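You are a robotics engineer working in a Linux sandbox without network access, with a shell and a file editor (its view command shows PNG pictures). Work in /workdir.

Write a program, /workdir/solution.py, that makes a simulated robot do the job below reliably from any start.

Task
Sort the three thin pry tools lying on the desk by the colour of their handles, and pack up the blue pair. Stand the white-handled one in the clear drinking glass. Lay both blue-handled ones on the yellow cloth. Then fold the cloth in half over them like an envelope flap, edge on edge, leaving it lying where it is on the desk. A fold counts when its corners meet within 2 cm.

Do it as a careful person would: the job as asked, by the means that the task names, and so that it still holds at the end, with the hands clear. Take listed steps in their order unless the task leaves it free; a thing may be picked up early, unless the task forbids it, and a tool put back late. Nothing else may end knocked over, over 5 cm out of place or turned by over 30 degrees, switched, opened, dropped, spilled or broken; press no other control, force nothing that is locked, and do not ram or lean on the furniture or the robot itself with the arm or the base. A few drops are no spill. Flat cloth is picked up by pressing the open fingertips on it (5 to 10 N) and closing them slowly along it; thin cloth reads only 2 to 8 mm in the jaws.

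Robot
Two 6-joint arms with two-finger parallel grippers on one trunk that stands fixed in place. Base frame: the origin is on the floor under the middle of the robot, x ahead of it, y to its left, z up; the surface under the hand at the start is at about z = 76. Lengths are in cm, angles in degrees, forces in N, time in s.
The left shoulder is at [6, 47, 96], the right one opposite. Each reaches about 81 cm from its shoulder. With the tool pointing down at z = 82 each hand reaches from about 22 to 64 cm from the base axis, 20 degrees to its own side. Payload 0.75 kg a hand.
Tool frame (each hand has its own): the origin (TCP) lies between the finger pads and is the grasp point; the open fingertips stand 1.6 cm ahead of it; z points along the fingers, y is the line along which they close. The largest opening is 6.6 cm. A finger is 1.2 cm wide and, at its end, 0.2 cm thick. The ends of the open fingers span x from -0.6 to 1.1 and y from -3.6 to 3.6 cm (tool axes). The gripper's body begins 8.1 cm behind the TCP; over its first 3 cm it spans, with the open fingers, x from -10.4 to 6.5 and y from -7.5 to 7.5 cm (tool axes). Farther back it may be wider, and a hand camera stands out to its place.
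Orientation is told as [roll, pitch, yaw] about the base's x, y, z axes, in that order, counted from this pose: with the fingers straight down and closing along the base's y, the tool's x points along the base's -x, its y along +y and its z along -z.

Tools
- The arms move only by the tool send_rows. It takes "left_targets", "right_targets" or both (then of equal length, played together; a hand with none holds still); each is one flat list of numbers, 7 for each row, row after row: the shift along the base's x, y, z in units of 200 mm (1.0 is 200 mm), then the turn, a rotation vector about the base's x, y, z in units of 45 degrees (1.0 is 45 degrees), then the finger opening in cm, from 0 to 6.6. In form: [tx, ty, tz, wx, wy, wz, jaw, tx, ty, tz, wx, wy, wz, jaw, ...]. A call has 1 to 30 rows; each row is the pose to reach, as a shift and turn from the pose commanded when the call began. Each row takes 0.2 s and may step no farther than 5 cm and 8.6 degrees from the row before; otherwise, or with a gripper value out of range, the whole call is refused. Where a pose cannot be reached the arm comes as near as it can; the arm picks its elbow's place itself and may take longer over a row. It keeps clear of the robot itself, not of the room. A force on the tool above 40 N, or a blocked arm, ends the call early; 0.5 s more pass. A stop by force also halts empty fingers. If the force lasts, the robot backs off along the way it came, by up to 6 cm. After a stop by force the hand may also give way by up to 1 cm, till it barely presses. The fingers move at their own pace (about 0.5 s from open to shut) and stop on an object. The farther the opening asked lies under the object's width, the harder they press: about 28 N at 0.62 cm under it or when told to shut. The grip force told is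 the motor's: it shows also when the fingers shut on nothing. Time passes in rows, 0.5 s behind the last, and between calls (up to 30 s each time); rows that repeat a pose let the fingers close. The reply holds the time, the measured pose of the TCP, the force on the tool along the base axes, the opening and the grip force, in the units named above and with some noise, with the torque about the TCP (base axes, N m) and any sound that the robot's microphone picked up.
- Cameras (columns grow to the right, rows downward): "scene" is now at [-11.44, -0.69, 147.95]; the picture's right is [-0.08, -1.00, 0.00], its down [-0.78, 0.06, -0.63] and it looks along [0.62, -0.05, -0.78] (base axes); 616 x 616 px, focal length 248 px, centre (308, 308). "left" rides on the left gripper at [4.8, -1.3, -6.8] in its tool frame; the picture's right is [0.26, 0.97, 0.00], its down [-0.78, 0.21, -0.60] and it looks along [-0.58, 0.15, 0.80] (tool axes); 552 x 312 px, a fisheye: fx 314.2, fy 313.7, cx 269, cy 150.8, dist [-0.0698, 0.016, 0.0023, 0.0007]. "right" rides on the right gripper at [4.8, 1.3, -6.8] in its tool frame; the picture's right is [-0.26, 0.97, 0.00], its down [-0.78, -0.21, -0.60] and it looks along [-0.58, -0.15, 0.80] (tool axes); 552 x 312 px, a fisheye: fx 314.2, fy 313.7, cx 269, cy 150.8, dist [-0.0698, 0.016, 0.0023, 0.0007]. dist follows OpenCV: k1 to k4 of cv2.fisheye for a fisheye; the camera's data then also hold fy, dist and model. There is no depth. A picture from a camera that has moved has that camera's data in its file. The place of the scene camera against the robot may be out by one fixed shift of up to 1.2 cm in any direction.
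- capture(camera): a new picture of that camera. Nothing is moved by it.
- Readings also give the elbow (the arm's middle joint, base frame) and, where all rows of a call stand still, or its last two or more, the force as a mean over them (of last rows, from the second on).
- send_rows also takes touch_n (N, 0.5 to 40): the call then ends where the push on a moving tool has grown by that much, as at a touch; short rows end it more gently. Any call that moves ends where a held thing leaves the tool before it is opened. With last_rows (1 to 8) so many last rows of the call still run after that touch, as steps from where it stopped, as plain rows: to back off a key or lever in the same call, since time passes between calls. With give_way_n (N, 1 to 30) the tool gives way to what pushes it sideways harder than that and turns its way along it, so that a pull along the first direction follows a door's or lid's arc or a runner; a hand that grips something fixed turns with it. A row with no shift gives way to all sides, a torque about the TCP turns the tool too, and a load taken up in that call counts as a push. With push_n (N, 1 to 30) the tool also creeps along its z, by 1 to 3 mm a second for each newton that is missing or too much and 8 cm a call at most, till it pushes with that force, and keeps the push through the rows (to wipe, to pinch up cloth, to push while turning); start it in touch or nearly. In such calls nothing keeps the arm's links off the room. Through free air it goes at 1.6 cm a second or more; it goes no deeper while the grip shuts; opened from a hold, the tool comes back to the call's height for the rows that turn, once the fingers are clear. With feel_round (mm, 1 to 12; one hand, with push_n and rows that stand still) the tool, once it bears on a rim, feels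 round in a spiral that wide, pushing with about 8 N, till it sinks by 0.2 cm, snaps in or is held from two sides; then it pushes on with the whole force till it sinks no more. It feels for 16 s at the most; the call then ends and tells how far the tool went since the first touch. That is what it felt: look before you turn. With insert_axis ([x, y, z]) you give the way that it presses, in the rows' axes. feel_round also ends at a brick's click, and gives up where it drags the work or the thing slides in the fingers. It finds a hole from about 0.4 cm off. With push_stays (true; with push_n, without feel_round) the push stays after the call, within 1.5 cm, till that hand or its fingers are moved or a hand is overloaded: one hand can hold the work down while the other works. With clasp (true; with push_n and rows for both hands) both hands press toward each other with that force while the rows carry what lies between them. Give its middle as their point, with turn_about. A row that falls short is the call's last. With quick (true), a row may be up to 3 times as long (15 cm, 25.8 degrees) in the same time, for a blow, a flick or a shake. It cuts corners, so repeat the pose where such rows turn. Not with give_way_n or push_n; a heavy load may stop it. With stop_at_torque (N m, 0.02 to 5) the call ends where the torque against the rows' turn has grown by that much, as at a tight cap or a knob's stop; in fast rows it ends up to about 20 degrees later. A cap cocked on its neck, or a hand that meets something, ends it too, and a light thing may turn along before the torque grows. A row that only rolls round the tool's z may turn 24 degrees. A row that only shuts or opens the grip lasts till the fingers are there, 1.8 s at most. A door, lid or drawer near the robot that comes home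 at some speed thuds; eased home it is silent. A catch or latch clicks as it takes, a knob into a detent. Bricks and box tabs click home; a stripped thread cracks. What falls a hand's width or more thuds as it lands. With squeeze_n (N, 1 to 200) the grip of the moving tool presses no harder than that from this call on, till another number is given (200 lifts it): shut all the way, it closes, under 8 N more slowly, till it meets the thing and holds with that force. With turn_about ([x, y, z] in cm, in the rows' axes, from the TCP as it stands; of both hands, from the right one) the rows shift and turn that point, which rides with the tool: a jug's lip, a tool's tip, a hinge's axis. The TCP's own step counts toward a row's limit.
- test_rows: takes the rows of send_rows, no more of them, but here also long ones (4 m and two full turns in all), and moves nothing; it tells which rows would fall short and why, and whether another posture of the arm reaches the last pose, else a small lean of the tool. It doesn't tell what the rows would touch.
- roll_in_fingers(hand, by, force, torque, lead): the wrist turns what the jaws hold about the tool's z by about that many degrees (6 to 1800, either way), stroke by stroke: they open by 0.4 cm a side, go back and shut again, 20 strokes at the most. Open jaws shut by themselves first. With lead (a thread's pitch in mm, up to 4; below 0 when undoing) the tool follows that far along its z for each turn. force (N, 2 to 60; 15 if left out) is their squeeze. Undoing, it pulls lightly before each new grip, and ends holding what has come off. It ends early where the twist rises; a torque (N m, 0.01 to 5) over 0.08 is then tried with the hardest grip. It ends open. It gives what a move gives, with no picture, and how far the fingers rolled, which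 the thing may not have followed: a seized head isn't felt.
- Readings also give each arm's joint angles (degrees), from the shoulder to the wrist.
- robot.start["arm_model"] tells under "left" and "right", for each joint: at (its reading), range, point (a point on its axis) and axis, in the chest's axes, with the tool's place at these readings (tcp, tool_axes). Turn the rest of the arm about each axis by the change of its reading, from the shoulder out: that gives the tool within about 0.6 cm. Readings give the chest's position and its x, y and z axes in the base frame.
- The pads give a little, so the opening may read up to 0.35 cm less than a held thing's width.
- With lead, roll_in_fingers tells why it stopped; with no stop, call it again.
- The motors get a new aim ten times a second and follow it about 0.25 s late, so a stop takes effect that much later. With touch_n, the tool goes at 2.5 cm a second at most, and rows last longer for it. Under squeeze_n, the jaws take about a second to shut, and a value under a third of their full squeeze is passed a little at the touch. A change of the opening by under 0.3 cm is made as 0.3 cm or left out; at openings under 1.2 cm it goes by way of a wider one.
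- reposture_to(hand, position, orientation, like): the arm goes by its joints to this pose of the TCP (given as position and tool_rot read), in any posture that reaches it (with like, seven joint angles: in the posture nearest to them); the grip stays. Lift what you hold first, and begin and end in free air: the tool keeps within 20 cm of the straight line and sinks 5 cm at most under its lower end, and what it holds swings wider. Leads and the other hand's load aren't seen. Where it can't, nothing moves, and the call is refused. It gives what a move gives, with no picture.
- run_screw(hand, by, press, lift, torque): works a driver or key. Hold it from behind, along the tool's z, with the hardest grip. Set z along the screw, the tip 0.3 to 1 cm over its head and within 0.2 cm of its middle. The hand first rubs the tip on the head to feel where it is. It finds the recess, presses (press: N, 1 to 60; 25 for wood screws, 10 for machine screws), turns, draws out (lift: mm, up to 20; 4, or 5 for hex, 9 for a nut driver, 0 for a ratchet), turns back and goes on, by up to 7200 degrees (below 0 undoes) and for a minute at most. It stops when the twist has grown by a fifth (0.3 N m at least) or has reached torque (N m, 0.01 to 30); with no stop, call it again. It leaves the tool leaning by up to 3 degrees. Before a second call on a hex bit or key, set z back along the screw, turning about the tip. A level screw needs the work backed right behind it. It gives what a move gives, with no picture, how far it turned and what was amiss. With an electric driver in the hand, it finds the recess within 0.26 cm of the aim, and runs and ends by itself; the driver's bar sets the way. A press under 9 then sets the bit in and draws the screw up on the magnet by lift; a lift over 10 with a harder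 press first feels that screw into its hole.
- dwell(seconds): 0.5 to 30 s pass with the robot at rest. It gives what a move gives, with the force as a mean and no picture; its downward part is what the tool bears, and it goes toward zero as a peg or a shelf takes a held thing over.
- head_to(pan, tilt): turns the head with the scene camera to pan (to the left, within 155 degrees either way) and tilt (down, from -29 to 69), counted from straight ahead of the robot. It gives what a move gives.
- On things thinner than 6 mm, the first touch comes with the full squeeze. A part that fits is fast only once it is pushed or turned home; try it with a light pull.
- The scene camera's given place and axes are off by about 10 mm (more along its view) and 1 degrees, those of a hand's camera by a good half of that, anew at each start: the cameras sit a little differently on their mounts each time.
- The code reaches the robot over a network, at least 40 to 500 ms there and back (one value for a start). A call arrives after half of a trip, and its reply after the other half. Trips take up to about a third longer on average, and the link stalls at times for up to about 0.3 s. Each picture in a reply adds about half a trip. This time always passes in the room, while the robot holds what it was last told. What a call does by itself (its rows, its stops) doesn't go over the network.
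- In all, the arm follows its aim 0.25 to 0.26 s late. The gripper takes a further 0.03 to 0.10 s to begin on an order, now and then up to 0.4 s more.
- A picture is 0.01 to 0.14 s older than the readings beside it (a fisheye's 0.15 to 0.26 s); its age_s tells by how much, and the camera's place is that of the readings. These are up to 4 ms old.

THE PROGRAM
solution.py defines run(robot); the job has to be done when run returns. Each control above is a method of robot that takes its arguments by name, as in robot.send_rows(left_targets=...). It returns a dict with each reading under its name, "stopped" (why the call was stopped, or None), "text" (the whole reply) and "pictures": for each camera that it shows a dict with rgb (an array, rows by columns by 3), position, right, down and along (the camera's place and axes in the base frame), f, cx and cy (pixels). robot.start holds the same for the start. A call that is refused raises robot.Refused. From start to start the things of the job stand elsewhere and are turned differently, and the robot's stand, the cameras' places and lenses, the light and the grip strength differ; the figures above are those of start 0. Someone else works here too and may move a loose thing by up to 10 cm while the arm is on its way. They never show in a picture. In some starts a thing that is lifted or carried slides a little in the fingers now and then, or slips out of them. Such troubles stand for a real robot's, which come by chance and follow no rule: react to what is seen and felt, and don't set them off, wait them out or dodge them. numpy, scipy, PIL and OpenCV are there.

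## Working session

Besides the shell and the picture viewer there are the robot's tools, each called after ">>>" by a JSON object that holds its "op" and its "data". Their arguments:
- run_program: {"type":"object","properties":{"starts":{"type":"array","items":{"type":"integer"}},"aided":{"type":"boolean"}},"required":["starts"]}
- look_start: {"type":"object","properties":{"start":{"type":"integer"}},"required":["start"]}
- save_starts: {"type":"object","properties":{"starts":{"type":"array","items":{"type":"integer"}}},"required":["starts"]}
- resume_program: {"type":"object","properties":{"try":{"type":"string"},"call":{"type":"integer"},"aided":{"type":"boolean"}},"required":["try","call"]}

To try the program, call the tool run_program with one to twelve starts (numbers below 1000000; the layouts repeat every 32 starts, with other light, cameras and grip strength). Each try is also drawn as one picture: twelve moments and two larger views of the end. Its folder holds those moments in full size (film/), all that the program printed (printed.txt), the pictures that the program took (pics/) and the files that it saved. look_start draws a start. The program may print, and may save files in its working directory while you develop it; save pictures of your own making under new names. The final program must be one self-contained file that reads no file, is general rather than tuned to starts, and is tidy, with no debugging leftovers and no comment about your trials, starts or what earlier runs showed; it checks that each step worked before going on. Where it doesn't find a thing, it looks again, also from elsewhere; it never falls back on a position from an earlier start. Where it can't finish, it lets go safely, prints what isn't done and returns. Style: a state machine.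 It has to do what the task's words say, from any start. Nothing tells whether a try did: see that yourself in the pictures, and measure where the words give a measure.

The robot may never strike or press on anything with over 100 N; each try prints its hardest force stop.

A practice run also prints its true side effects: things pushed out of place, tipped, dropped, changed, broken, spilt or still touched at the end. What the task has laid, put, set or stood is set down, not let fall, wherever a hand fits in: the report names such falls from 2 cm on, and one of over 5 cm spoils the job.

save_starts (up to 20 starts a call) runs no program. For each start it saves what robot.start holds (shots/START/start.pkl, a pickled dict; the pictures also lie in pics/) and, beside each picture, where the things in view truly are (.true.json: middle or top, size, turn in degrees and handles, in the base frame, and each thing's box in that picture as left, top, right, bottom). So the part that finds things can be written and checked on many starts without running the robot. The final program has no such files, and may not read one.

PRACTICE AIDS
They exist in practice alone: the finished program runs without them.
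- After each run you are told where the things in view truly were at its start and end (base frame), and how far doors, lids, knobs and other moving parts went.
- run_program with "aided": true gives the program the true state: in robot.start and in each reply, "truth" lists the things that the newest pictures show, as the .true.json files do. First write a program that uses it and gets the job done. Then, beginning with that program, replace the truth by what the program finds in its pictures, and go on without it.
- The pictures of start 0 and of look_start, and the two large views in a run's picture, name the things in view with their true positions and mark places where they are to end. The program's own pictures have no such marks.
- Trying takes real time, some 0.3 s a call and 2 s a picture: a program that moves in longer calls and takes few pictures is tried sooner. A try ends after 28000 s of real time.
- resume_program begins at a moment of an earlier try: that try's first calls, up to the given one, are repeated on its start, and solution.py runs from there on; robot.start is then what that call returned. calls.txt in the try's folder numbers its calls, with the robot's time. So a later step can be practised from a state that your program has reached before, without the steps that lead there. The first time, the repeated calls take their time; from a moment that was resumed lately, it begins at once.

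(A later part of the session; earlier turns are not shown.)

```bash
cd /workdir; cat dev/t.py
```

```text
# ---------------------------------------------------------------- the job

DESK = 76.0
CLOTH_TOP = DESK + 0.4
SKIM, LOW, CLEAR, HIGH = DESK + np.array([4.3, 6.0, 17.0, 24.0])    # heights to travel at
GRIP_FROM_BUTT = {"white": 2.7, "blue": 4.2}
PACKING_DEPTHS = (9.5, 6.5)                                 # of the blue tools, from the cloth's near edge
PINCH_JAW, PINCH_GAP, PINCH_FORCE = 3.5, 0.7, 7.0           # the outer finger starts just beyond the tip
PAD_OFFSET = 0.25                                           # of the finger pads from the TCP
LEFT, RIGHT = 1, -1
SEARCH = ((2, 4), (2, 14), (12, 4), (2, -6), (-4, 4), (12, 16), (12, -10), (0, 24), (2, -20), (20, 4))


class Swing(NamedTuple):
    """The way of a held corner. Its tip lies beyond the fingers, so they stop short of and inside their target."""
    peak: float         # height of the arch
    lift: float         # extra height on the way down
    short: float
    inside: float
    turn: float         # of the hand, outward


BOTH_CORNERS = Swing(peak=13.0, lift=1.5, short=2.05, inside=1.55, turn=33.0)
FIRST_CORNER = Swing(peak=16.0, lift=4.5, short=2.7, inside=-0.3, turn=33.0)
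SECOND_CORNER = Swing(peak=12.0, lift=1.5, short=0.9, inside=1.3, turn=38.0)


class Cloth:
    """The spread cloth. Its near edge stays; its far edge is folded over onto that."""

    def __init__(self, corners):
        edges = np.roll(corners, 1, axis=0) - corners
        self.size = np.linalg.norm(edges, axis=1).mean()
        self.middle = corners.mean(axis=0)
        self.ahead = bearing(self.middle - min(corners + edges / 2, key=length))

    def vector(self, far, left):
        return far * heading(self.ahead) + left * heading(self.ahead + 90.0)

    def point(self, depth, left):
        return self.middle + self.vector(depth - self.size / 2, left)

    def place(self, point):
        """A point's depth behind the near edge and its distance to the left of the middle."""
        offset = point - self.point(0.0, 0.0)
        return offset @ heading(self.ahead), offset @ heading(self.ahead + 90.0)

    def near_corner(self, side):
        return self.point(0.0, side * self.size / 2)

    def far_corner(self, side):
        return self.point(self.size, side * self.size / 2)

    def will_cover(self, tool):
        ends = [self.place(tool.point(along)) for along in (0.0, TOOL_LENGTH)]
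        return all(1.5 < depth < self.size / 2 - 1.5 and abs(left) < self.size / 2 - 1.0 for depth, left in ends)


class Grip:
    """A hand's hold on a far corner of the cloth."""

    def __init__(self, side, corner, diagonal):
        self.side, self.corner, self.diagonal = side, corner, diagonal
        self.target = None      # the near corner that it goes to
        self.yaw_ahead = None   # the hand's yaw with the outer finger on the far side
        self.askew = 0.0        # between the jaws and the corner's diagonal
        self.inset = 0.0        # of the fingers along the far edge, to keep clear of things beside the cloth
        self.lean = 0.0         # of the hand as it pinched; a leaning hand leaves a shorter tip

    def before_target(self, cloth, swing, distance):
        """Where the fingers are to be when the corner has that distance left to go."""
        short = swing.short - 0.055 * self.lean - 0.025 * abs(self.askew)
        distance = max(distance - short, 0.0)
        return (self.target + cloth.vector(short, -self.side * (swing.inside + self.inset))
                + distance * heading(bearing(self.corner - self.target)))


class Job:
    """A state machine: each state is a method that returns the next one."""

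    def __init__(self, robot):
        self.robot = robot
        self.rig = Rig(robot)
        self.todo = ["stand the white tool in the glass", "lay both blue tools on the cloth", "fold the cloth"]
        self.arm = None             # the arm that handles the tools
        self.cloth = None
        self.scene_turn = np.eye(3)
        self.tool_spot = None       # where the tools lay at first
        self.last_seen = {}         # where a tool of each colour was last seen or held
        self.picked_at = None       # the pose in which the held tool was taken
        self.glass = None
        self.leans_toward = None
        self.packed = []
        self.landed = []            # the sides whose far corner has been folded over
        self.grips = {}             # by arm
        self.after_setback = {
            **dict.fromkeys((self.raise_white, self.stand_white, self.check_white), self.pick_white),
            self.lay_blue: self.check_blue,
            **dict.fromkeys((self.pinch_corners, self.lift_corners, self.carry_flap, self.land_flap,
                             self.release_flap, self.check_fold), self.check_cloth)}

    @property
    def swing(self):
        return BOTH_CORNERS if len(self.grips) == 2 else SECOND_CORNER if self.landed else FIRST_CORNER

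    def run(self):
        state, setbacks = self.look_round, {}
        while state:
            try:
                state = state()
            except (Setback, self.robot.Refused) as trouble:
                print(f"{state.__name__}: {trouble}")
                setbacks[state] = setbacks.get(state, 0) + 1
                state = self.recover(state) if setbacks[state] < 6 else None
        self.finish()

    # ------------------------------------------------------------ states

    def look_round(self):
        """Finds the cloth, checks the cameras by it and chooses the arm for the tools."""
        self.park()
        scene = self.see_cloth()
        self.note_tool_spot(scene)
        self.arm = min(self.rig.arms, key=lambda arm: length(self.tool_spot - arm.shoulder[XY]))
        for arm in sorted(self.rig.arms, key=lambda arm: arm is self.arm):
            self.check_camera(arm)
            if arm is not self.arm:
                self.park()
        self.align_scene_camera(scene)
        return self.find_glass

    def find_glass(self):
        for view, point in self.views_round():
            glass, share = glass_rim(view, point + self.cloth.vector(8.0, 0.0), 16.0, DESK)
            if share > 0.45 and self.cloth.place(glass)[0] < self.cloth.size and self.see_glass(glass, 24.0, 26.0):
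                return self.stand_white if self.arm.holding else self.pick_white
        raise Setback("the glass is not to be seen")

    def pick_white(self):
        if self.pick("white"):
            return self.raise_white
        if self.leans_toward is None:
            raise Setback("no white tool is to be seen")
        return self.check_white     # it has been over the glass and may have slipped into it

    def raise_white(self):
        """Climbs with the tool past the glass and away from the desk's edge, so that the desk stays under it."""
        arm, cloth = self.arm, self.cloth
        inward = max(cloth.size / 2 - 2.0 - cloth.place(arm.aim[XY])[0], 0.0)
        away = np.sign(cloth.place(arm.aim[XY])[1] - cloth.place(self.tool_spot)[1])    # from the other tools
        for aside in away * np.arange(0.0, 13.0, 2.0):
            beside = arm.drawn_in(changed(arm.aim, xy=arm.aim[XY] + cloth.vector(0.0, aside)))
            top = arm.drawn_in(changed(beside, xy=beside[XY] + cloth.vector(inward, 0.0), z=CLEAR))
            if self.clears_glass(glide(beside, top, 1.0)) and self.clears_glass(glide(arm.aim, beside, 1.0), 0.5):
                self.rig.move(arm, beside, top)
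                break
        return self.stand_white

    def stand_white(self):
        """Tips the hand until the tool hangs blade down, and sets it on the bottom of the glass."""
        arm, rig = self.arm, self.rig
        if not self.see_glass(self.glass, 20.0, 18.0):
            return self.find_glass
        standing, path = self.way_into_glass()
        rig.play({arm: path})
        self.leans_toward = bearing(standing[LEAN])
        rig.steer({arm: standing[XYZ] + [0.0, 0.0, GLASS_HEIGHT + 0.5]}, 1.0, 0.3)
        try:
            rig.steer({arm: standing[XYZ] + [0.0, 0.0, 1.6]}, 0.8, 0.3)
            rig.steer({arm: standing[XYZ]}, 0.35, give=0.7)
        except Blocked:
            if arm.at[Z] > standing[Z] + 3.5:
                raise
            rig.ease(arm)   # the tool hangs lower than it was taken, and is on the bottom already
        self.expect_held()
        rig.grip([arm], [1.3, 1.6, 2.0, 2.5, 3.5, 3.5])
        back = arm.aim[XYZ] - 4.0 * axes_of(arm.aim)[:, 2]
        rig.move(arm, arm.drawn_in(changed(arm.aim, xy=back[XY], z=back[Z] + 3.0)), step=1.5)
        rig.move(arm, arm.drawn_in(changed(arm.aim, z=HIGH, lean=arm.aim[LEAN] / 2, jaw=OPEN)))
        return self.check_white

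    def check_white(self):
        """The tool has to show in the glass; where it shows only faintly, it must not be on the desk either."""
        shows = 0.0
        for distance in (24.0, 19.0, 29.0):
            view = self.see_glass(self.glass, distance, 24.0)
            shows = max(shows, bar_across_rim(view, self.glass, self.leans_toward, DESK) if view else 0.0)
            if shows > 1.1:
                break
        if shows < 0.75 or shows <= 1.1 and self.find_tool("white"):
            raise Setback("the white tool is not to be seen in the glass")
        self.todo.pop(0)
        return self.pick_blue

    def pick_blue(self):
        if not self.pick("blue"):
            raise Setback("no loose blue tool is to be seen")
        return self.lay_blue

    def lay_blue(self):
        """Sets the tool down along the near edge, on the half of the cloth that stays."""
        arm, rig, cloth = self.arm, self.rig, self.cloth
        taken = [cloth.place(tool.middle)[0] for tool in self.packed]
        laid = self.packing_pose(max(PACKING_DEPTHS, key=lambda depth: min((abs(depth - other) for other in taken),
                                                                           default=depth)))
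        path = rig.route(arm, changed(laid, z=SKIM), SKIM)
        if not self.clears_glass(path):
            path = rig.route(arm, changed(laid, z=SKIM), CLEAR)
        rig.play({arm: path})
        below = Plan(rig.look(arm), laid[XY], 3.5, CLOTH_TOP, 0.1)
        if yellow(below.rgb[below.seen & ~finger(below.rgb) & (blueness(below.rgb) < 0.1)]).mean() < 0.5:
            self.park()
            self.see_cloth()
            raise Setback("the cloth is not under the tool")
        rig.steer({arm: laid[XYZ] + [0.0, 0.0, 1.2]}, 1.0, 0.3)
        rig.steer({arm: laid[XYZ]}, 0.4)
        self.expect_held()
        rig.grip([arm], [1.3, 1.6, 2.0, 2.0])
        rig.shift(arm, (0.0, 0.0, 6.0), 1.5)
        return self.check_blue

    def check_blue(self):
        arm = self.arm
        laid = self.packing_pose(np.mean(PACKING_DEPTHS))
        spot = laid[XY] + heading(laid[YAW])
        view = self.rig.look_from(arm, arm.viewpoint(np.r_[spot, CLOTH_TOP], 25.0, laid[YAW], 30.0), LOW)
        self.packed = [tool for tool in blue_tools(view, spot, 18.0, CLOTH_TOP, 0.1) if self.cloth.will_cover(tool)]
        if len(self.packed) < 2:
            return self.pick_blue
        self.todo.pop(0)
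        return self.check_cloth

    def check_cloth(self):
        """Sees how far the fold has got and chooses the corners to take: both, where both arms reach."""
        left, right = self.rig.arms
        self.grips = {}
        self.park()
        scene = self.see_scene()
        corners = find_cloth(scene, DESK)
        nearer = min(left, right, key=lambda arm: length(self.cloth.middle - arm.shoulder[XY]))
        if corners is not None and is_square(corners):
            self.cloth = cloth = Cloth(corners)
            self.landed = []
            self.grips = {arm: Grip(side, cloth.far_corner(side), cloth.ahead + 45.0 * side)
                          for arm, side in ((left, LEFT), (right, RIGHT))}
            if any(self.pinch_pose(arm, grip) is None for arm, grip in self.grips.items()):
                self.grips = {nearer: self.grips[nearer]}
                self.grips[nearer].inset = 0.7
            return self.pinch_corners
        cloth = self.cloth
        tip = trailing_corner(scene, cloth.middle, cloth.ahead, cloth.size, DESK)
        if tip is None or len(self.landed) == 2:
            return self.check_fold
        side = -self.landed[0] if self.landed else np.sign(cloth.place(tip)[1])
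        self.grips = {nearer: Grip(side, tip, cloth.ahead)}
        return self.pinch_corners

    def pinch_corners(self):
        for arm, grip in self.grips.items():
            self.pinch(arm, grip)
        return self.lift_corners

    def lift_corners(self):
        """A hand that had to turn away from the glass goes higher and inward, to get its knuckles past the rim."""
        goals = {}
        for arm, grip in self.grips.items():
            more = 0.1 * abs(grip.askew)
            back, inward = 0.8 + 0.25 * more, 0.4 * more
            goals[arm] = np.r_[arm.at[XY] - self.cloth.vector(back, grip.side * inward), DESK + 3.5 + more]
        self.rig.steer(goals, 1.0, 0.9)
        self.expect_corners()
        return self.carry_flap

    def carry_flap(self):
        """Carries the held corners over in an arch, turning the hands so that the cloth hangs untwisted."""
        cloth, swing = self.cloth, self.swing
        arches = {}
        for arm, grip in self.grips.items():
            grip.target = cloth.near_corner(grip.side)
            end = pose(grip.before_target(cloth, swing, 8.0), DESK + min(8.0 + swing.lift, swing.peak - 0.7),
                       grip.yaw_ahead - grip.side * swing.turn, cloth.vector(3.0, 0.0))
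            tilt = 1.2 * grip.side * grip.askew + 0.8 * grip.lean     # sets a corner that was taken askew straight
            end[LEAN] += min(tilt, 32.0) * heading(end[YAW])
            while arm.stretch(end) > REACH - 1.0 and length(end[LEAN]) < 30.0:
                end[LEAN] += heading(bearing(end[XY] - arm.shoulder[XY]))
            top = min(DESK + swing.peak, end[Z] + length(end[XY] - arm.at[XY]) / 2)
            arches[arm] = arch(arm.at, end, top)
        self.rig.play(arches)
        self.expect_corners()
        return self.land_flap

    def land_flap(self):
        """Draws the held corners down to the near corners, watching where those lie."""
        rig, cloth, grips, swing = self.rig, self.cloth, self.grips, self.swing
        seen = set()
        for distance, height in ((5.0, 5.0 + swing.lift), (swing.short + 0.8, 2.4 + 0.6 * swing.lift), (0.0, 2.3)):
            for arm, grip in grips.items():
                outward = cloth.ahead + 135.0 * grip.side
                found = cloth_corner(rig.look(arm), grip.target, outward, CLOTH_TOP, by_finger=False)
                if found and length(found[0] - grip.target) < (2.0 if arm in seen else 5.0):
                    grip.target = found[0]
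                    seen.add(arm)
            rig.steer({arm: np.r_[grip.before_target(cloth, swing, distance), DESK + height]
                       for arm, grip in grips.items()}, 0.7)
        self.expect_corners()
        return self.release_flap
< truncated lines 309-353 >
...ght, yaw))
            if length(hover[XY] - self.cloth.middle) < self.cloth.size / 2 - 3.0:
                shift = camera_shift(self.rig.look_from(arm, hover, CLEAR), arm)
                if shift is not None:
                    arm.camera_shift = shift
                    return

    def note_tool_spot(self, scene):
        cloth = self.cloth
        blue = [tool.middle for tool in blue_tools(scene, cloth.middle, 45.0, DESK, 0.15)]
        self.tool_spot = min(blue, key=lambda middle: length(middle - cloth.middle),
                             default=cloth.point(7.0, cloth.size / 2 + 8.0))

    def align_scene_camera(self, scene):
        """Corrects the scene camera by a corner of the cloth that the hand sees from close by."""
        cloth = self.cloth
        side = np.sign(cloth.place(self.tool_spot)[1])
        supposed = cloth.near_corner(side)
        corner, _ = self.see_corner(self.arm, supposed, cloth.ahead + 135.0 * side, cloth.ahead)
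        rays = [scene.axes @ (np.r_[point, CLOTH_TOP] - scene.origin) for point in (corner, supposed)]
        turn = Rotation.from_rotvec(np.cross(*rays) / np.prod([length(ray) for ray in rays])).as_matrix()
        self.scene_turn, scene.axes = turn @ self.scene_turn, turn @ scene.axes
        self.cloth = Cloth(find_cloth(scene, DESK))
        self.note_tool_spot(scene)

    def see_corner(self, arm, near, outward, yaw):
        """Looks at a corner of the cloth from close by; where that fails, searches from higher up."""
        def look(spot, distance, off_fingers, half):
            q = arm.viewpoint(np.r_[spot, CLOTH_TOP], distance, yaw, off_fingers)
            return cloth_corner(self.rig.look_from(arm, q, CLEAR), spot, outward, CLOTH_TOP, half)

        found = look(near, 21.0, 26.0, 7.0)
        for aside in (0.0, 5.0, -5.0):
            if not found:
                rough = look(near + aside * heading(yaw + 90.0), 29.0, 32.0, 13.0)
                found = rough and (look(rough[0], 21.0, 24.0, 7.0) or rough)
        if not found:
            raise Setback("a corner of the cloth is not to be seen")
        return found

    def views_round(self, first=None):
        """Looks from above at a likely spot, then at the tools' place and its surroundings."""
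        arm = self.arm
        spots = [self.tool_spot + self.cloth.vector(*offset) for offset in SEARCH]
        for spot in spots if first is None else [first, *spots]:
            q = arm.viewpoint(np.r_[spot, DESK], 31.0, self.cloth.ahead, 23.0, 0.0 if arm.holding else OPEN)
            if arm.stretch(q) < REACH:
                yield self.rig.look_from(arm, q, CLEAR), spot

    def see_glass(self, near, distance, off_fingers):
        """Looks down into the glass until it is where the hand looks; returns that view, or None."""
        arm = self.arm
        for _ in range(4):
            yaw = bearing(near - arm.shoulder[XY])
            rim = np.r_[near, DESK + GLASS_HEIGHT]
            q = arm.viewpoint(rim, distance, yaw, off_fingers, 0.0 if arm.holding else OPEN)
            view = self.rig.look_from(arm, q, CLEAR)
            glass, share = glass_rim(view, near, 11.0, DESK)
            if share < 0.55 or self.cloth.place(glass)[0] > self.cloth.size + 2.0:
                return None
            if length(glass - near) < 2.0:
                self.glass = glass
                return view
            near = glass
        return None

    def loose_tools(self, view, colour, near, half, least_score):
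        """The tools of that colour that are not yet where they belong, the likeliest first."""
        if colour == "white":
            tools = white_tools(view, near, half, DESK)
        else:
            tools = [tool for tool in blue_tools(view, near, half, DESK, 0.1) if not self.cloth.will_cover(tool)]
            tools.sort(key=lambda tool: length(tool.middle - near))
        return [tool for tool in tools if tool.score > least_score and length(tool.middle - self.tool_spot) < 36.0
                and not behind_glass(view, tool.middle, self.glass, DESK)]

    def find_tool(self, colour):
        """Searches for a loose tool and makes sure of it from straight above, where its blade shows best."""
        arm = self.arm
        for view, spot in self.views_round(self.last_seen.pop(colour, None)):
            for rough in self.loose_tools(view, colour, spot, 22.0, 0.45)[:2]:
                radial = bearing(rough.middle - arm.shoulder[XY])
                yaw = min(rough.yaw, rough.yaw + 180.0, key=lambda yaw: abs(wrap(yaw - radial)))
                above = self.rig.look_from(arm, arm.viewpoint(np.r_[rough.middle, DESK], 23.0, yaw, 33.0), CLEAR)
                for tool in self.loose_tools(above, colour, rough.middle, 14.0, 0.6):
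                    return tool
        return None

    # ------------------------------------------------------------ handling

    def park(self):
        paths = {}
        for arm in self.rig.arms:
            spot = arm.shoulder[XY] + 30.0 * heading(-30.0 * np.sign(arm.shoulder[1]))
            paths[arm] = self.rig.route(arm, pose(spot, HIGH + 3.0, 0.0, jaw=0.0 if arm.holding else OPEN), HIGH)
        self.rig.play(paths)

    def pick(self, colour):
        """Finds a tool, comes down on its handle while watching that it stays, and lifts it. False: none is seen."""
        arm, rig = self.arm, self.rig
        tool = self.find_tool(colour)
        if tool is None:
            return False
        self.last_seen[colour] = tool.middle
        q = self.grasp_pose(tool.point(GRIP_FROM_BUTT[colour]), tool.yaw)
        rig.move(arm, arm.drawn_in(changed(q, z=arm.aim[Z])), changed(q, z=LOW), step=2.0)
        for height, allowed in ((4.2, 2.8), (2.0, 0.8)):
            handle = tool.point(GRIP_FROM_BUTT[colour])
            if height < 3.0:
                rig.move(arm, changed(arm.aim, yaw=arm.aim[YAW] + wrap(tool.yaw - arm.at[YAW])))
            rig.steer({arm: np.r_[handle, DESK + height]}, 1.0, 0.3)
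            same = [seen for seen in self.loose_tools(rig.look(arm), colour, tool.middle, 10.0, 0.5)
                    if length(seen.middle - tool.middle) < allowed and abs(wrap(seen.yaw - tool.yaw)) < 10.0]
            if not same:
                raise Setback(f"the {colour} tool is not where it was")
            tool = same[0]
        rig.grip([arm], [2.2])
        rig.press(arm, np.r_[tool.point(GRIP_FROM_BUTT[colour]), DESK], 3.5)
        self.picked_at = changed(arm.aim, xy=arm.at[XY], z=arm.at[Z])
        rig.ease(arm)
        rig.grip([arm], [1.7, 1.2, 0.0, 0.0, 0.0, 0.0])
        self.expect_held()
        rig.shift(arm, (0.0, 0.0, 4.0), 1.0)
        self.expect_held()
        del self.last_seen[colour]
        return True

    def grasp_pose(self, handle, yaw):
        """Fingers astride a handle, leaning along it as far as it takes to be in reach and clear of the glass."""
        def room(q):
            points = tcp_of(q) + HAND_OUTLINE @ axes_of(q).T
            beside = np.linalg.norm(points[:, XY] - self.glass, axis=1) - GLASS_RADIUS
            return min(np.maximum(beside, points[:, Z] - DESK - GLASS_HEIGHT).min(), 1.7)

        poses = [pose(handle, DESK, yaw, lean * heading(yaw), 4.0) for lean in (*range(0, 37, 6), -6, -12, -18)]
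        poses = [q for q in poses if self.arm.stretch(q) < REACH - 1.5]
        if not poses:
            raise Setback("the tool is out of reach")
        return self.arm.unwound(max(poses, key=room))

    @property
    def grasp_lean(self):
        return self.picked_at[LEAN] @ heading(self.picked_at[YAW])

    def clears_glass(self, path, margin=2.0):
        """Whether a tool that is carried level along the path keeps over the glass or beside it."""
        return all(length(q[XY] + along * heading(q[YAW]) - self.glass) > GLASS_RADIUS + margin
                   for q in path if q[Z] < CLEAR - 3.0 for along in (0.0, 3.5, 7.0, 10.0))

    def expect_held(self):
        if not 0.3 < self.arm.gap < 1.6:
            raise Setback("the tool is not in the fingers")

    def expect_corners(self):
        if not all(arm.holding for arm in self.grips):
            raise Setback("a corner of the cloth is not in the fingers")

    def packing_pose(self, depth):
        """The pose that lays the held tool at that depth of the cloth, as near its middle as the arm reaches."""
        arm, cloth = self.arm, self.cloth
        side = np.sign(cloth.place(arm.shoulder[XY])[1])
        yaw = cloth.ahead - 90.0 * side
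        for left in side * np.arange(2.5, 10.0, 0.5):
            q = pose(cloth.point(depth, left), self.picked_at[Z] + 0.7, yaw, self.grasp_lean * heading(yaw), 0.0)
            if arm.stretch(q) < REACH - 1.0:
                break
        return q

    def way_into_glass(self):
        """The pose in which the held tool stands in the glass, and a path to a point above that."""
        arm = self.arm
        tip = np.r_[(TOOL_LENGTH - GRIP_FROM_BUTT["white"]) * heading(self.picked_at[YAW]), TOOL_RADIUS]
        tip = axes_of(self.picked_at).T @ tip
        for toward in self.cloth.ahead + np.array([90.0, 75.0, 60.0, 45.0, 30.0, 15.0, 0.0, -30.0, -60.0, -90.0]):
            standing = pose((0.0, 0.0), 0.0, toward + 180.0, (68.0 - self.grasp_lean) * heading(toward), 0.0)
            foot = np.r_[self.glass - 1.2 * heading(toward), DESK + GLASS_FLOOR + 0.3]
            standing[XYZ] = foot - axes_of(standing) @ tip
            standing = arm.unwound(standing)
            above = changed(standing, z=standing[Z] + GLASS_HEIGHT + 3.0)
            path = self.rig.route(arm, above, above[Z])
            if arm.stretch(standing) < REACH - 2.0 and self.rig.can_follow(arm, path + glide(above, standing)):
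                return standing, path
        raise Setback("the hand cannot get to the glass")

    def pinch_pose(self, arm, grip):
        """Fingers astride a corner, about along its diagonal, in reach and clear of the glass; or None."""
        for turn in sorted(np.arange(-36.0, 37.0, 4.0), key=abs):
            outward = grip.diagonal + turn
            yaw = min(outward + 90.0, outward - 90.0,
                      key=lambda yaw: abs(wrap(yaw - bearing(grip.corner - arm.shoulder[XY]))))
            spot = grip.corner + (PINCH_GAP - PINCH_JAW / 2) * heading(outward) + PAD_OFFSET * heading(yaw)
            poses = (pose(spot, CLOTH_TOP, yaw, lean * heading(yaw), PINCH_JAW) for lean in range(28))
            q = next((q for q in poses if arm.stretch(q) < REACH - 0.5), None)
            if q is not None and length((tcp_of(q) + axes_of(q) @ arm.eye)[XY] - self.glass) > GLASS_RADIUS + 2.3:
                return arm.unwound(q)
        return None

    def pinch(self, arm, grip):
        """Slides a far corner against the outer finger, so that its tip rises into the jaws."""
        rig = self.rig
        grip.corner, points = self.see_corner(arm, grip.corner, grip.diagonal, bearing(grip.corner - arm.shoulder[XY]))
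        if len(self.grips) == 1 and abs(wrap(points - grip.diagonal)) > 12.0:
            grip.diagonal = points
        q = self.pinch_pose(arm, grip)
        if q is None:
            raise Setback("a far corner of the cloth is out of reach")
        rig.move(arm, *(arm.drawn_in(changed(q, z=z, jaw=2.6)) for z in (arm.aim[Z], LOW + 1.0)), step=2.0)
        offset = q[XY] - grip.corner
        while True:
            try:
                self.come_down_on(arm, grip, offset + grip.inset * self.cloth.vector(0.35, -grip.side))
                break
            except Blocked:
                rig.move(arm, changed(arm.aim, z=arm.aim[Z] + 3.0, jaw=2.6), step=1.0)
                grip.inset += 0.7
                if grip.inset > 2.5:
                    raise
        rig.grip([arm], [*np.arange(PINCH_JAW - 0.4, 1.1, -0.4), 0.0, 0.0, 0.0, 0.0])
        if not arm.holding:
            raise Setback("the fingers missed the cloth")
        outward = q[YAW] + 90.0 * np.sign(wrap(grip.diagonal - q[YAW]))
        grip.yaw_ahead = q[YAW] + wrap(self.cloth.ahead - outward)
        grip.askew = wrap(outward - grip.diagonal)
        grip.lean = length(q[LEAN])

    def come_down_on(self, arm, grip, offset):
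        """Brings the open fingertips to bear at an offset from the corner, looking at it on the way."""
        rig = self.rig
        for height in (3.4, 1.6):
            rig.steer({arm: np.r_[grip.corner + offset, CLOTH_TOP + height]}, 1.0 if height > 3.0 else 0.6, 0.25)
            found = cloth_corner(rig.look(arm), grip.corner, grip.diagonal, CLOTH_TOP, 3.5)
            if found:
                grip.corner = found[0]
            rig.steer({arm: np.r_[grip.corner + offset, CLOTH_TOP + height]}, 0.6)
        rig.grip([arm], [PINCH_JAW])
        rig.press(arm, np.r_[grip.corner + offset, CLOTH_TOP], PINCH_FORCE)

    # ------------------------------------------------------------ setbacks

    def recover(self, state):
        """Gets the hands clear after a setback and tells where to go on."""
        try:
            if state in (self.carry_flap, self.land_flap):
                empty = [arm for arm in self.grips if not arm.holding]
                if len(empty) < len(self.grips):
                    for arm in empty:
                        del self.grips[arm]
                        self.rig.grip([arm], [3.0])
                        self.rise(arm)
                    return state
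            if state in (self.raise_white, self.stand_white, self.lay_blue, self.find_glass) and self.arm.holding:
                self.rise(self.arm)
                return state
            self.let_go()
        except (Setback, self.robot.Refused) as trouble:
            print(f"recovering: {trouble}")
        return self.after_setback.get(state, state)

    def rise(self, arm):
        if arm.at[Z] < CLEAR:
            self.rig.move(arm, arm.drawn_in(changed(arm.aim, z=arm.aim[Z] + CLEAR - arm.at[Z])), step=1.5)

    def let_go(self):
        for arm in self.rig.arms:
            if arm.aim[JAW] == 0.0:
                self.rig.grip([arm], [1.3, 2.0, 3.0, 3.0])
            self.rise(arm)

    def finish(self):
        try:
            if self.arm and self.arm.holding and not self.grips:
                self.rig.travel(self.arm, changed(self.picked_at, z=LOW, jaw=0.0), CLEAR)
                self.rig.steer({self.arm: self.picked_at[XYZ] + [0.0, 0.0, 0.4]})
            self.let_go()
            self.park()
        except (Setback, self.robot.Refused) as trouble:
            print(f"parking: {trouble}")
        print("Not done: " + "; ".join(self.todo) if self.todo else "Done.")


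def arch(start, end, top, rows=34):
    """Poses from start to end along an arch whose top has the given height."""
    rise, fall = max(top - start[Z], 0.1), max(top - end[Z], 0.1)
    middle = rise ** (2 / 3) / (rise ** (2 / 3) + fall ** (2 / 3))
    return [changed(start + u * (end - start), z=top - rise * abs(u / middle - 1.0) ** 1.5, jaw=0.0)
            for u in np.linspace(0.0, 1.0, rows + 1)[1:]]


def run(robot):
    Job(robot).run()
```

```bash
cd /workdir; sed -n 300,358p dev/t.py; cat dev/m.py
```

```text
                outward = cloth.ahead + 135.0 * grip.side
                found = cloth_corner(rig.look(arm), grip.target, outward, CLOTH_TOP, by_finger=False)
                if found and length(found[0] - grip.target) < (2.0 if arm in seen else 5.0):
                    grip.target = found[0]
                    seen.add(arm)
            rig.steer({arm: np.r_[grip.before_target(cloth, swing, distance), DESK + height]
                       for arm, grip in grips.items()}, 0.7)
        self.expect_corners()
        return self.release_flap

    def release_flap(self):
        rig, grips = self.rig, self.grips
        rig.grip(grips, [0.6, 1.2, 1.8, 2.4, 3.0, 3.0])
        self.landed += [grip.side for grip in grips.values()]
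        rig.play({arm: glide(arm.aim, arm.drawn_in(changed(arm.aim, z=arm.aim[Z] + 8.0)), 1.0) for arm in grips})
        return self.check_cloth

    def check_fold(self):
        if not self.landed:
            self.see_cloth()
            raise Setback("the cloth is not as it was")
        if len(self.landed) == 2 and is_folded(self.see_scene(), self.cloth.size, DESK):
            self.todo.pop(0)
        return None

    # ------------------------------------------------------------ looking

    def see_scene(self):
        return View(self.robot.capture(camera="scene")["pictures"]["scene"], turn=self.scene_turn)

    def see_cloth(self):
        """Turns the head to the spread cloth and notes where it lies."""
        for pan in (None, 0.0, -40.0, 40.0, -80.0, 80.0):
            if pan is not None:
                self.robot.head_to(pan=pan, tilt=50.0)
            scene = self.see_scene()
            corners = find_cloth(scene, DESK)
            if corners is None:
                continue
            sight = np.r_[corners.mean(axis=0), DESK] - scene.origin
            if sight @ scene.axes[2] < 0.998 * length(sight):
                self.robot.head_to(pan=bearing(sight), tilt=bearing([length(sight[XY]), -sight[Z]]))
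                scene = self.see_scene()
                corners = find_cloth(scene, DESK)
            if corners is not None:
                self.cloth = Cloth(corners)
                return scene
        raise Setback("the cloth is not to be seen")

    def check_camera(self, arm):
        """Measures where a hand's camera sits, with the fingertips against the bright cloth."""
        yaw = bearing(self.cloth.middle - arm.shoulder[XY])
        for back, height in ((6.0, LOW + 1.0), (9.0, LOW), (4.0, LOW - 2.0)):
            hover = arm.drawn_in(pose(self.cloth.middle - back * heading(yaw), height, yaw))
            if length(hover[XY] - self.cloth.middle) < self.cloth.size / 2 - 3.0:
                shift = camera_shift(self.rig.look_from(arm, hover, CLEAR), arm)
                if shift is not None:
                    arm.camera_shift = shift
                    return
"""Stands the white pry tool in the glass, lays the two blue ones on the cloth and folds the cloth over them.

Lengths are in cm, angles in degrees, forces in N, all in the robot's base frame.
"""
import contextlib
from typing import NamedTuple

import cv2
import numpy as np
from scipy import ndimage, optimize
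from scipy.spatial.transform import Rotation


# ---------------------------------------------------------------- geometry

DOWN = np.diag([-1.0, 1.0, -1.0])       # tool axes with the fingers straight down
FINGERTIP = np.array([0.0, 0.0, 1.6])   # between the fingertips, in the tool frame
HAND_LENGTH = 21.6                      # from the wrist to the fingertips
REACH = 58.0                            # from the shoulder to the wrist, arm not stretched
OPEN = 6.6
HAND_OUTLINE = np.array([(x, sign * y, z) for sign in (-1, 1) for x, y, z in (      # in the tool frame
    (-10.4, 2.2, -8.1), (-6.0, 2.2, -8.1), (0.0, 7.5, -8.1), (0.0, 4.5, -6.0), (0.0, 3.0, -2.0), (6.5, 1.5, -5.8))])

# A pose is one vector: fingertips x, y, z; yaw; lean of the fingers toward x and y; jaw.
XY, XYZ, Z, YAW, LEAN, JAW = slice(0, 2), slice(0, 3), 2, 3, slice(4, 6), 6


def heading(degrees):
    return np.array([np.cos(np.radians(degrees)), np.sin(np.radians(degrees))])


def bearing(vector):
    return np.degrees(np.arctan2(vector[1], vector[0]))


def wrap(degrees):
    return (degrees + 180.0) % 360.0 - 180.0


def length(vector):
    return float(np.linalg.norm(vector))


def pose(xy, z, yaw, lean=(0.0, 0.0), jaw=OPEN):
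    return np.array([xy[0], xy[1], z, yaw, lean[0], lean[1], jaw], float)


def changed(q, xy=None, z=None, yaw=None, lean=None, jaw=None):
    q = q.copy()
    for part, value in ((XY, xy), (Z, z), (YAW, yaw), (LEAN, lean), (JAW, jaw)):
        if value is not None:
            q[part] = value
    return q


def leaning(lean):
    return Rotation.from_rotvec([lean[1], -lean[0], 0.0], degrees=True).as_matrix()


def axes_of(q):
    return leaning(q[LEAN]) @ Rotation.from_euler("z", q[YAW], degrees=True).as_matrix() @ DOWN


def tcp_of(q):
    return q[XYZ] - axes_of(q) @ FINGERTIP


def turn_between(a, b):
    return Rotation.from_matrix(axes_of(b) @ axes_of(a).T).as_rotvec(degrees=True)


def glide(a, b, step=3.0, turn=7.0):
    """Evenly spaced poses after a, up to b."""
    rows = max(length(tcp_of(b) - tcp_of(a)) / step,
               (abs(b[YAW] - a[YAW]) + length(b[LEAN] - a[LEAN])) / turn, 1.0)
    return list(np.linspace(a, b, int(np.ceil(rows)) + 1)[1:])


# ---------------------------------------------------------------- arms

class Setback(Exception):
    """A step did not work; the job goes on from a new look."""


class OutOfReach(Setback):
    """An arm stopped short of a pose."""


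class Blocked(Setback):
    """A hand met something on its way down."""


class Arm:
    def __init__(self, side, start):
        self.side = side
        self.shoulder = (np.array(start["chest position"])
                         + np.array(start["chest axes"]).T @ start["arm_model"][side]["point"][1])
        self.camera_shift = np.zeros(3)
        self.aim = pose((0.0, 0.0), 0.0, 0.0)
        self.read(start)
        self.aim = changed(self.at, jaw=min(self.gap, OPEN))
        self.eye = self.axes.T @ (np.array(start["pictures"][side]["position"]) - self.tcp)

    def read(self, reply):
        side = self.side
        self.tcp = np.array(reply[side + "_position"], float)
        self.axes = Rotation.from_euler("xyz", reply[side + "_tool_rot"], degrees=True).as_matrix() @ DOWN
        self.gap = reply[side + "_finger_gap"]
        self.force = np.array(reply.get(side + "_mean force", reply[side + "_ft_force"]), float)
        fingers = self.axes[:, 2]
        lean = np.degrees(np.arccos(np.clip(-fingers[2], -1, 1))) * heading(bearing(fingers))
        yaw = bearing((leaning(lean).T @ self.axes @ DOWN)[:, 0])
        tip = self.tcp + self.axes @ FINGERTIP
        self.at = pose(tip, tip[2], self.aim[YAW] + wrap(yaw - self.aim[YAW]), lean, self.aim[JAW])

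    @property
    def lag(self):
        return self.at[XYZ] - self.aim[XYZ]

    @property
    def holding(self):
        return self.aim[JAW] == 0.0 and self.gap > 0.03

    def wrist(self, q):
        return q[XYZ] - HAND_LENGTH * axes_of(q)[:, 2]

    def stretch(self, q):
        return length(self.wrist(q) - self.shoulder)

    def drawn_in(self, q):
        """The pose, moved toward the shoulder as far as it takes to be in reach."""
        offset = self.wrist(q) - self.shoulder
        room = np.sqrt(max(REACH ** 2 - offset[Z] ** 2, 0.0))
        return changed(q, xy=q[XY] - max(length(offset[XY]) - room, 0.0) * heading(bearing(offset)))

    def twist(self, q):
        """How far the pose turns the hand from the middle of the wrist's range."""
        return wrap(q[YAW] - bearing(self.wrist(q) - self.shoulder))

    def unwound(self, q):
        """The same pose with its yaw counted the way the wrist can get there."""
        return changed(q, yaw=bearing(self.wrist(q) - self.shoulder) + self.twist(q))

    def viewpoint(self, point, distance, yaw, off_fingers=27.0, jaw=OPEN):
        """The steepest pose in reach whose camera sees the point so many degrees off the fingers' axis."""
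        ray = np.array([-np.sin(np.radians(off_fingers)), -self.eye[1] / 10.0, np.cos(np.radians(off_fingers))])
        for slant in range(16, 52, 3):
            q = pose((0.0, 0.0), 0.0, yaw, (slant - off_fingers) * heading(yaw), jaw)
            q[XYZ] = point - axes_of(q) @ (self.eye - FINGERTIP + distance * ray)
            if self.stretch(q) < REACH - 1.0:
                break
        return self.unwound(q)

    def rows(self, path):
        origin = tcp_of(self.aim)
        return [float(v) for q in path
                for v in (*(tcp_of(q) - origin) / 20.0, *turn_between(self.aim, q) / 45.0, q[JAW])]


class Rig:
    """Moves the arms and keeps track of what they were last told."""

    def __init__(self, robot):
        self.robot = robot
        self.arms = [Arm(side, robot.start) for side in ("left", "right")]

    def read(self, reply):
        for arm in self.arms:
            arm.read(reply)

    def can_follow(self, arm, path):
        picks = np.unique(np.linspace(0, len(path) - 1, 30).round().astype(int))
        try:
            reply = self.robot.test_rows(**{arm.side + "_targets": arm.rows([path[i] for i in picks])})
        except self.robot.Refused:
            return False
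        return "fall short" not in reply["text"]

    def play(self, paths):
        """Plays one list of poses for each arm, all together."""
        count = max(len(path) for path in paths.values())
        paths = {arm: path + path[-1:] * (count - len(path)) for arm, path in paths.items()}
        for first in range(0, count, 30):
            parts = {arm: path[first:first + 30] for arm, path in paths.items()}
            reply = self.robot.send_rows(**{arm.side + "_targets": arm.rows(part) for arm, part in parts.items()})
            for arm, part in parts.items():
                arm.aim = part[-1].copy()
            self.read(reply)
            shortfall = next((key for key in reply if "out of reach" in key), None)
            if reply["stopped"] or shortfall:
                for arm in parts:
                    arm.aim = arm.at.copy()
                raise Setback(reply["stopped"]) if reply["stopped"] else OutOfReach(shortfall)

    def move(self, arm, *poses, step=3.0, rest=0):
        path = [arm.aim]
        for q in poses:
            path += glide(path[-1], q, step)
        self.play({arm: path[1:] + path[-1:] * rest})

    def shift(self, arm, by, step=3.0, rest=0):
        q = arm.aim.copy()
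        q[XYZ] += by
        self.move(arm, q, step=step, rest=rest)

    def route(self, arm, q, height):
        """Up to the height, across, and down to the pose."""
        q = arm.unwound(q)
        above = [arm.drawn_in(changed(end, z=height)) if end[Z] < height else end for end in (arm.aim, q)]
        path = [arm.aim]
        for stop in (*above, q):
            if length(stop - path[-1]) > 1e-6:
                path += glide(path[-1], stop)
        return path[1:] or [q]

    def travel(self, arm, q, height):
        self.play({arm: self.route(arm, q, height)})

    def steer(self, goals, step=0.6, within=0.2, give=4.5):
        """Brings each arm's fingertips to its point in short moves that make up for the lag as it changes.

        An arm that is held back by more than the give stays where it is.
        """
        lags = {arm: arm.lag for arm in goals}
        moves = max((length(goal - arm.at[XYZ]) for arm, goal in goals.items()), default=0.0) / step + 8
        for _ in range(int(moves)):
            paths = {}
            for arm, goal in goals.items():
                error = goal - arm.at[XYZ]
                if length(error) > within and length(arm.lag - lags[arm]) < give:
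                    q = arm.aim.copy()
                    q[XY] += error[XY] * step / max(length(error[XY]), step)
                    q[Z] += np.clip(error[Z], -step, step)
                    paths[arm] = [q]
            if not paths:
                return
            self.play(paths)
            if any(arm.force[2] > 17.0 for arm in paths):
                raise Blocked("something is under the hand")

    def press(self, arm, spot, force):
        """Lowers the fingertips onto a spot in small steps until they bear on it."""
        top, first_force = arm.at[Z], arm.force[2]
        free_force, free_lag, least_force = first_force, arm.lag[Z], np.inf
        for _ in range(26):
            high = arm.at[Z] > spot[Z] + 0.9
            sideways = np.clip(spot[XY] - arm.at[XY], -0.2, 0.2) * high
            self.shift(arm, (*sideways, -0.25), rest=2)
            least_force = min(least_force, arm.force[2])
            if arm.at[Z] > spot[Z] + 0.9 and arm.force[2] - least_force > 5.0:
                raise Blocked("something is under the fingers")
            if high or top - arm.at[Z] < 0.25:
                free_force, free_lag = arm.force[2], arm.lag[Z]
            elif arm.lag[Z] - free_lag < 0.08:
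                free_force, free_lag = min(arm.force[2], free_force + 1.0), arm.lag[Z]
            elif arm.force[2] - free_force > force - 1.5:
                return
            if arm.force[2] - first_force > 25.0 or arm.at[Z] < spot[Z] - 1.5:
                break
        raise Setback("no touch at the height of the desk")

    def ease(self, arm):
        """Takes the load off fingertips that bear on something."""
        touch = arm.at[Z]
        self.shift(arm, (0.0, 0.0, 0.3), rest=1)
        for _ in range(24):
            if arm.at[Z] > touch + 0.025:
                return
            self.shift(arm, (0.0, 0.0, 0.12), rest=1)

    def grip(self, arms, jaws):
        """Goes through finger openings without moving the hands, taking up again where a call ends early."""
        for first in range(len(jaws)):
            try:
                return self.play({arm: [changed(arm.aim, jaw=jaw) for jaw in jaws[first:]] for arm in arms})
            except Setback:
                if first == len(jaws) - 1:
                    raise

    def look(self, arm):
        self.play({arm: [arm.aim]})
        return View(self.robot.capture(camera=arm.side)["pictures"][arm.side], arm.axes @ arm.camera_shift)

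    def look_from(self, arm, q, height):
        """Takes a picture from the pose, or from as near to it as the arm gets."""
        with contextlib.suppress(OutOfReach):
            self.travel(arm, arm.drawn_in(q), height)
        return self.look(arm)
```

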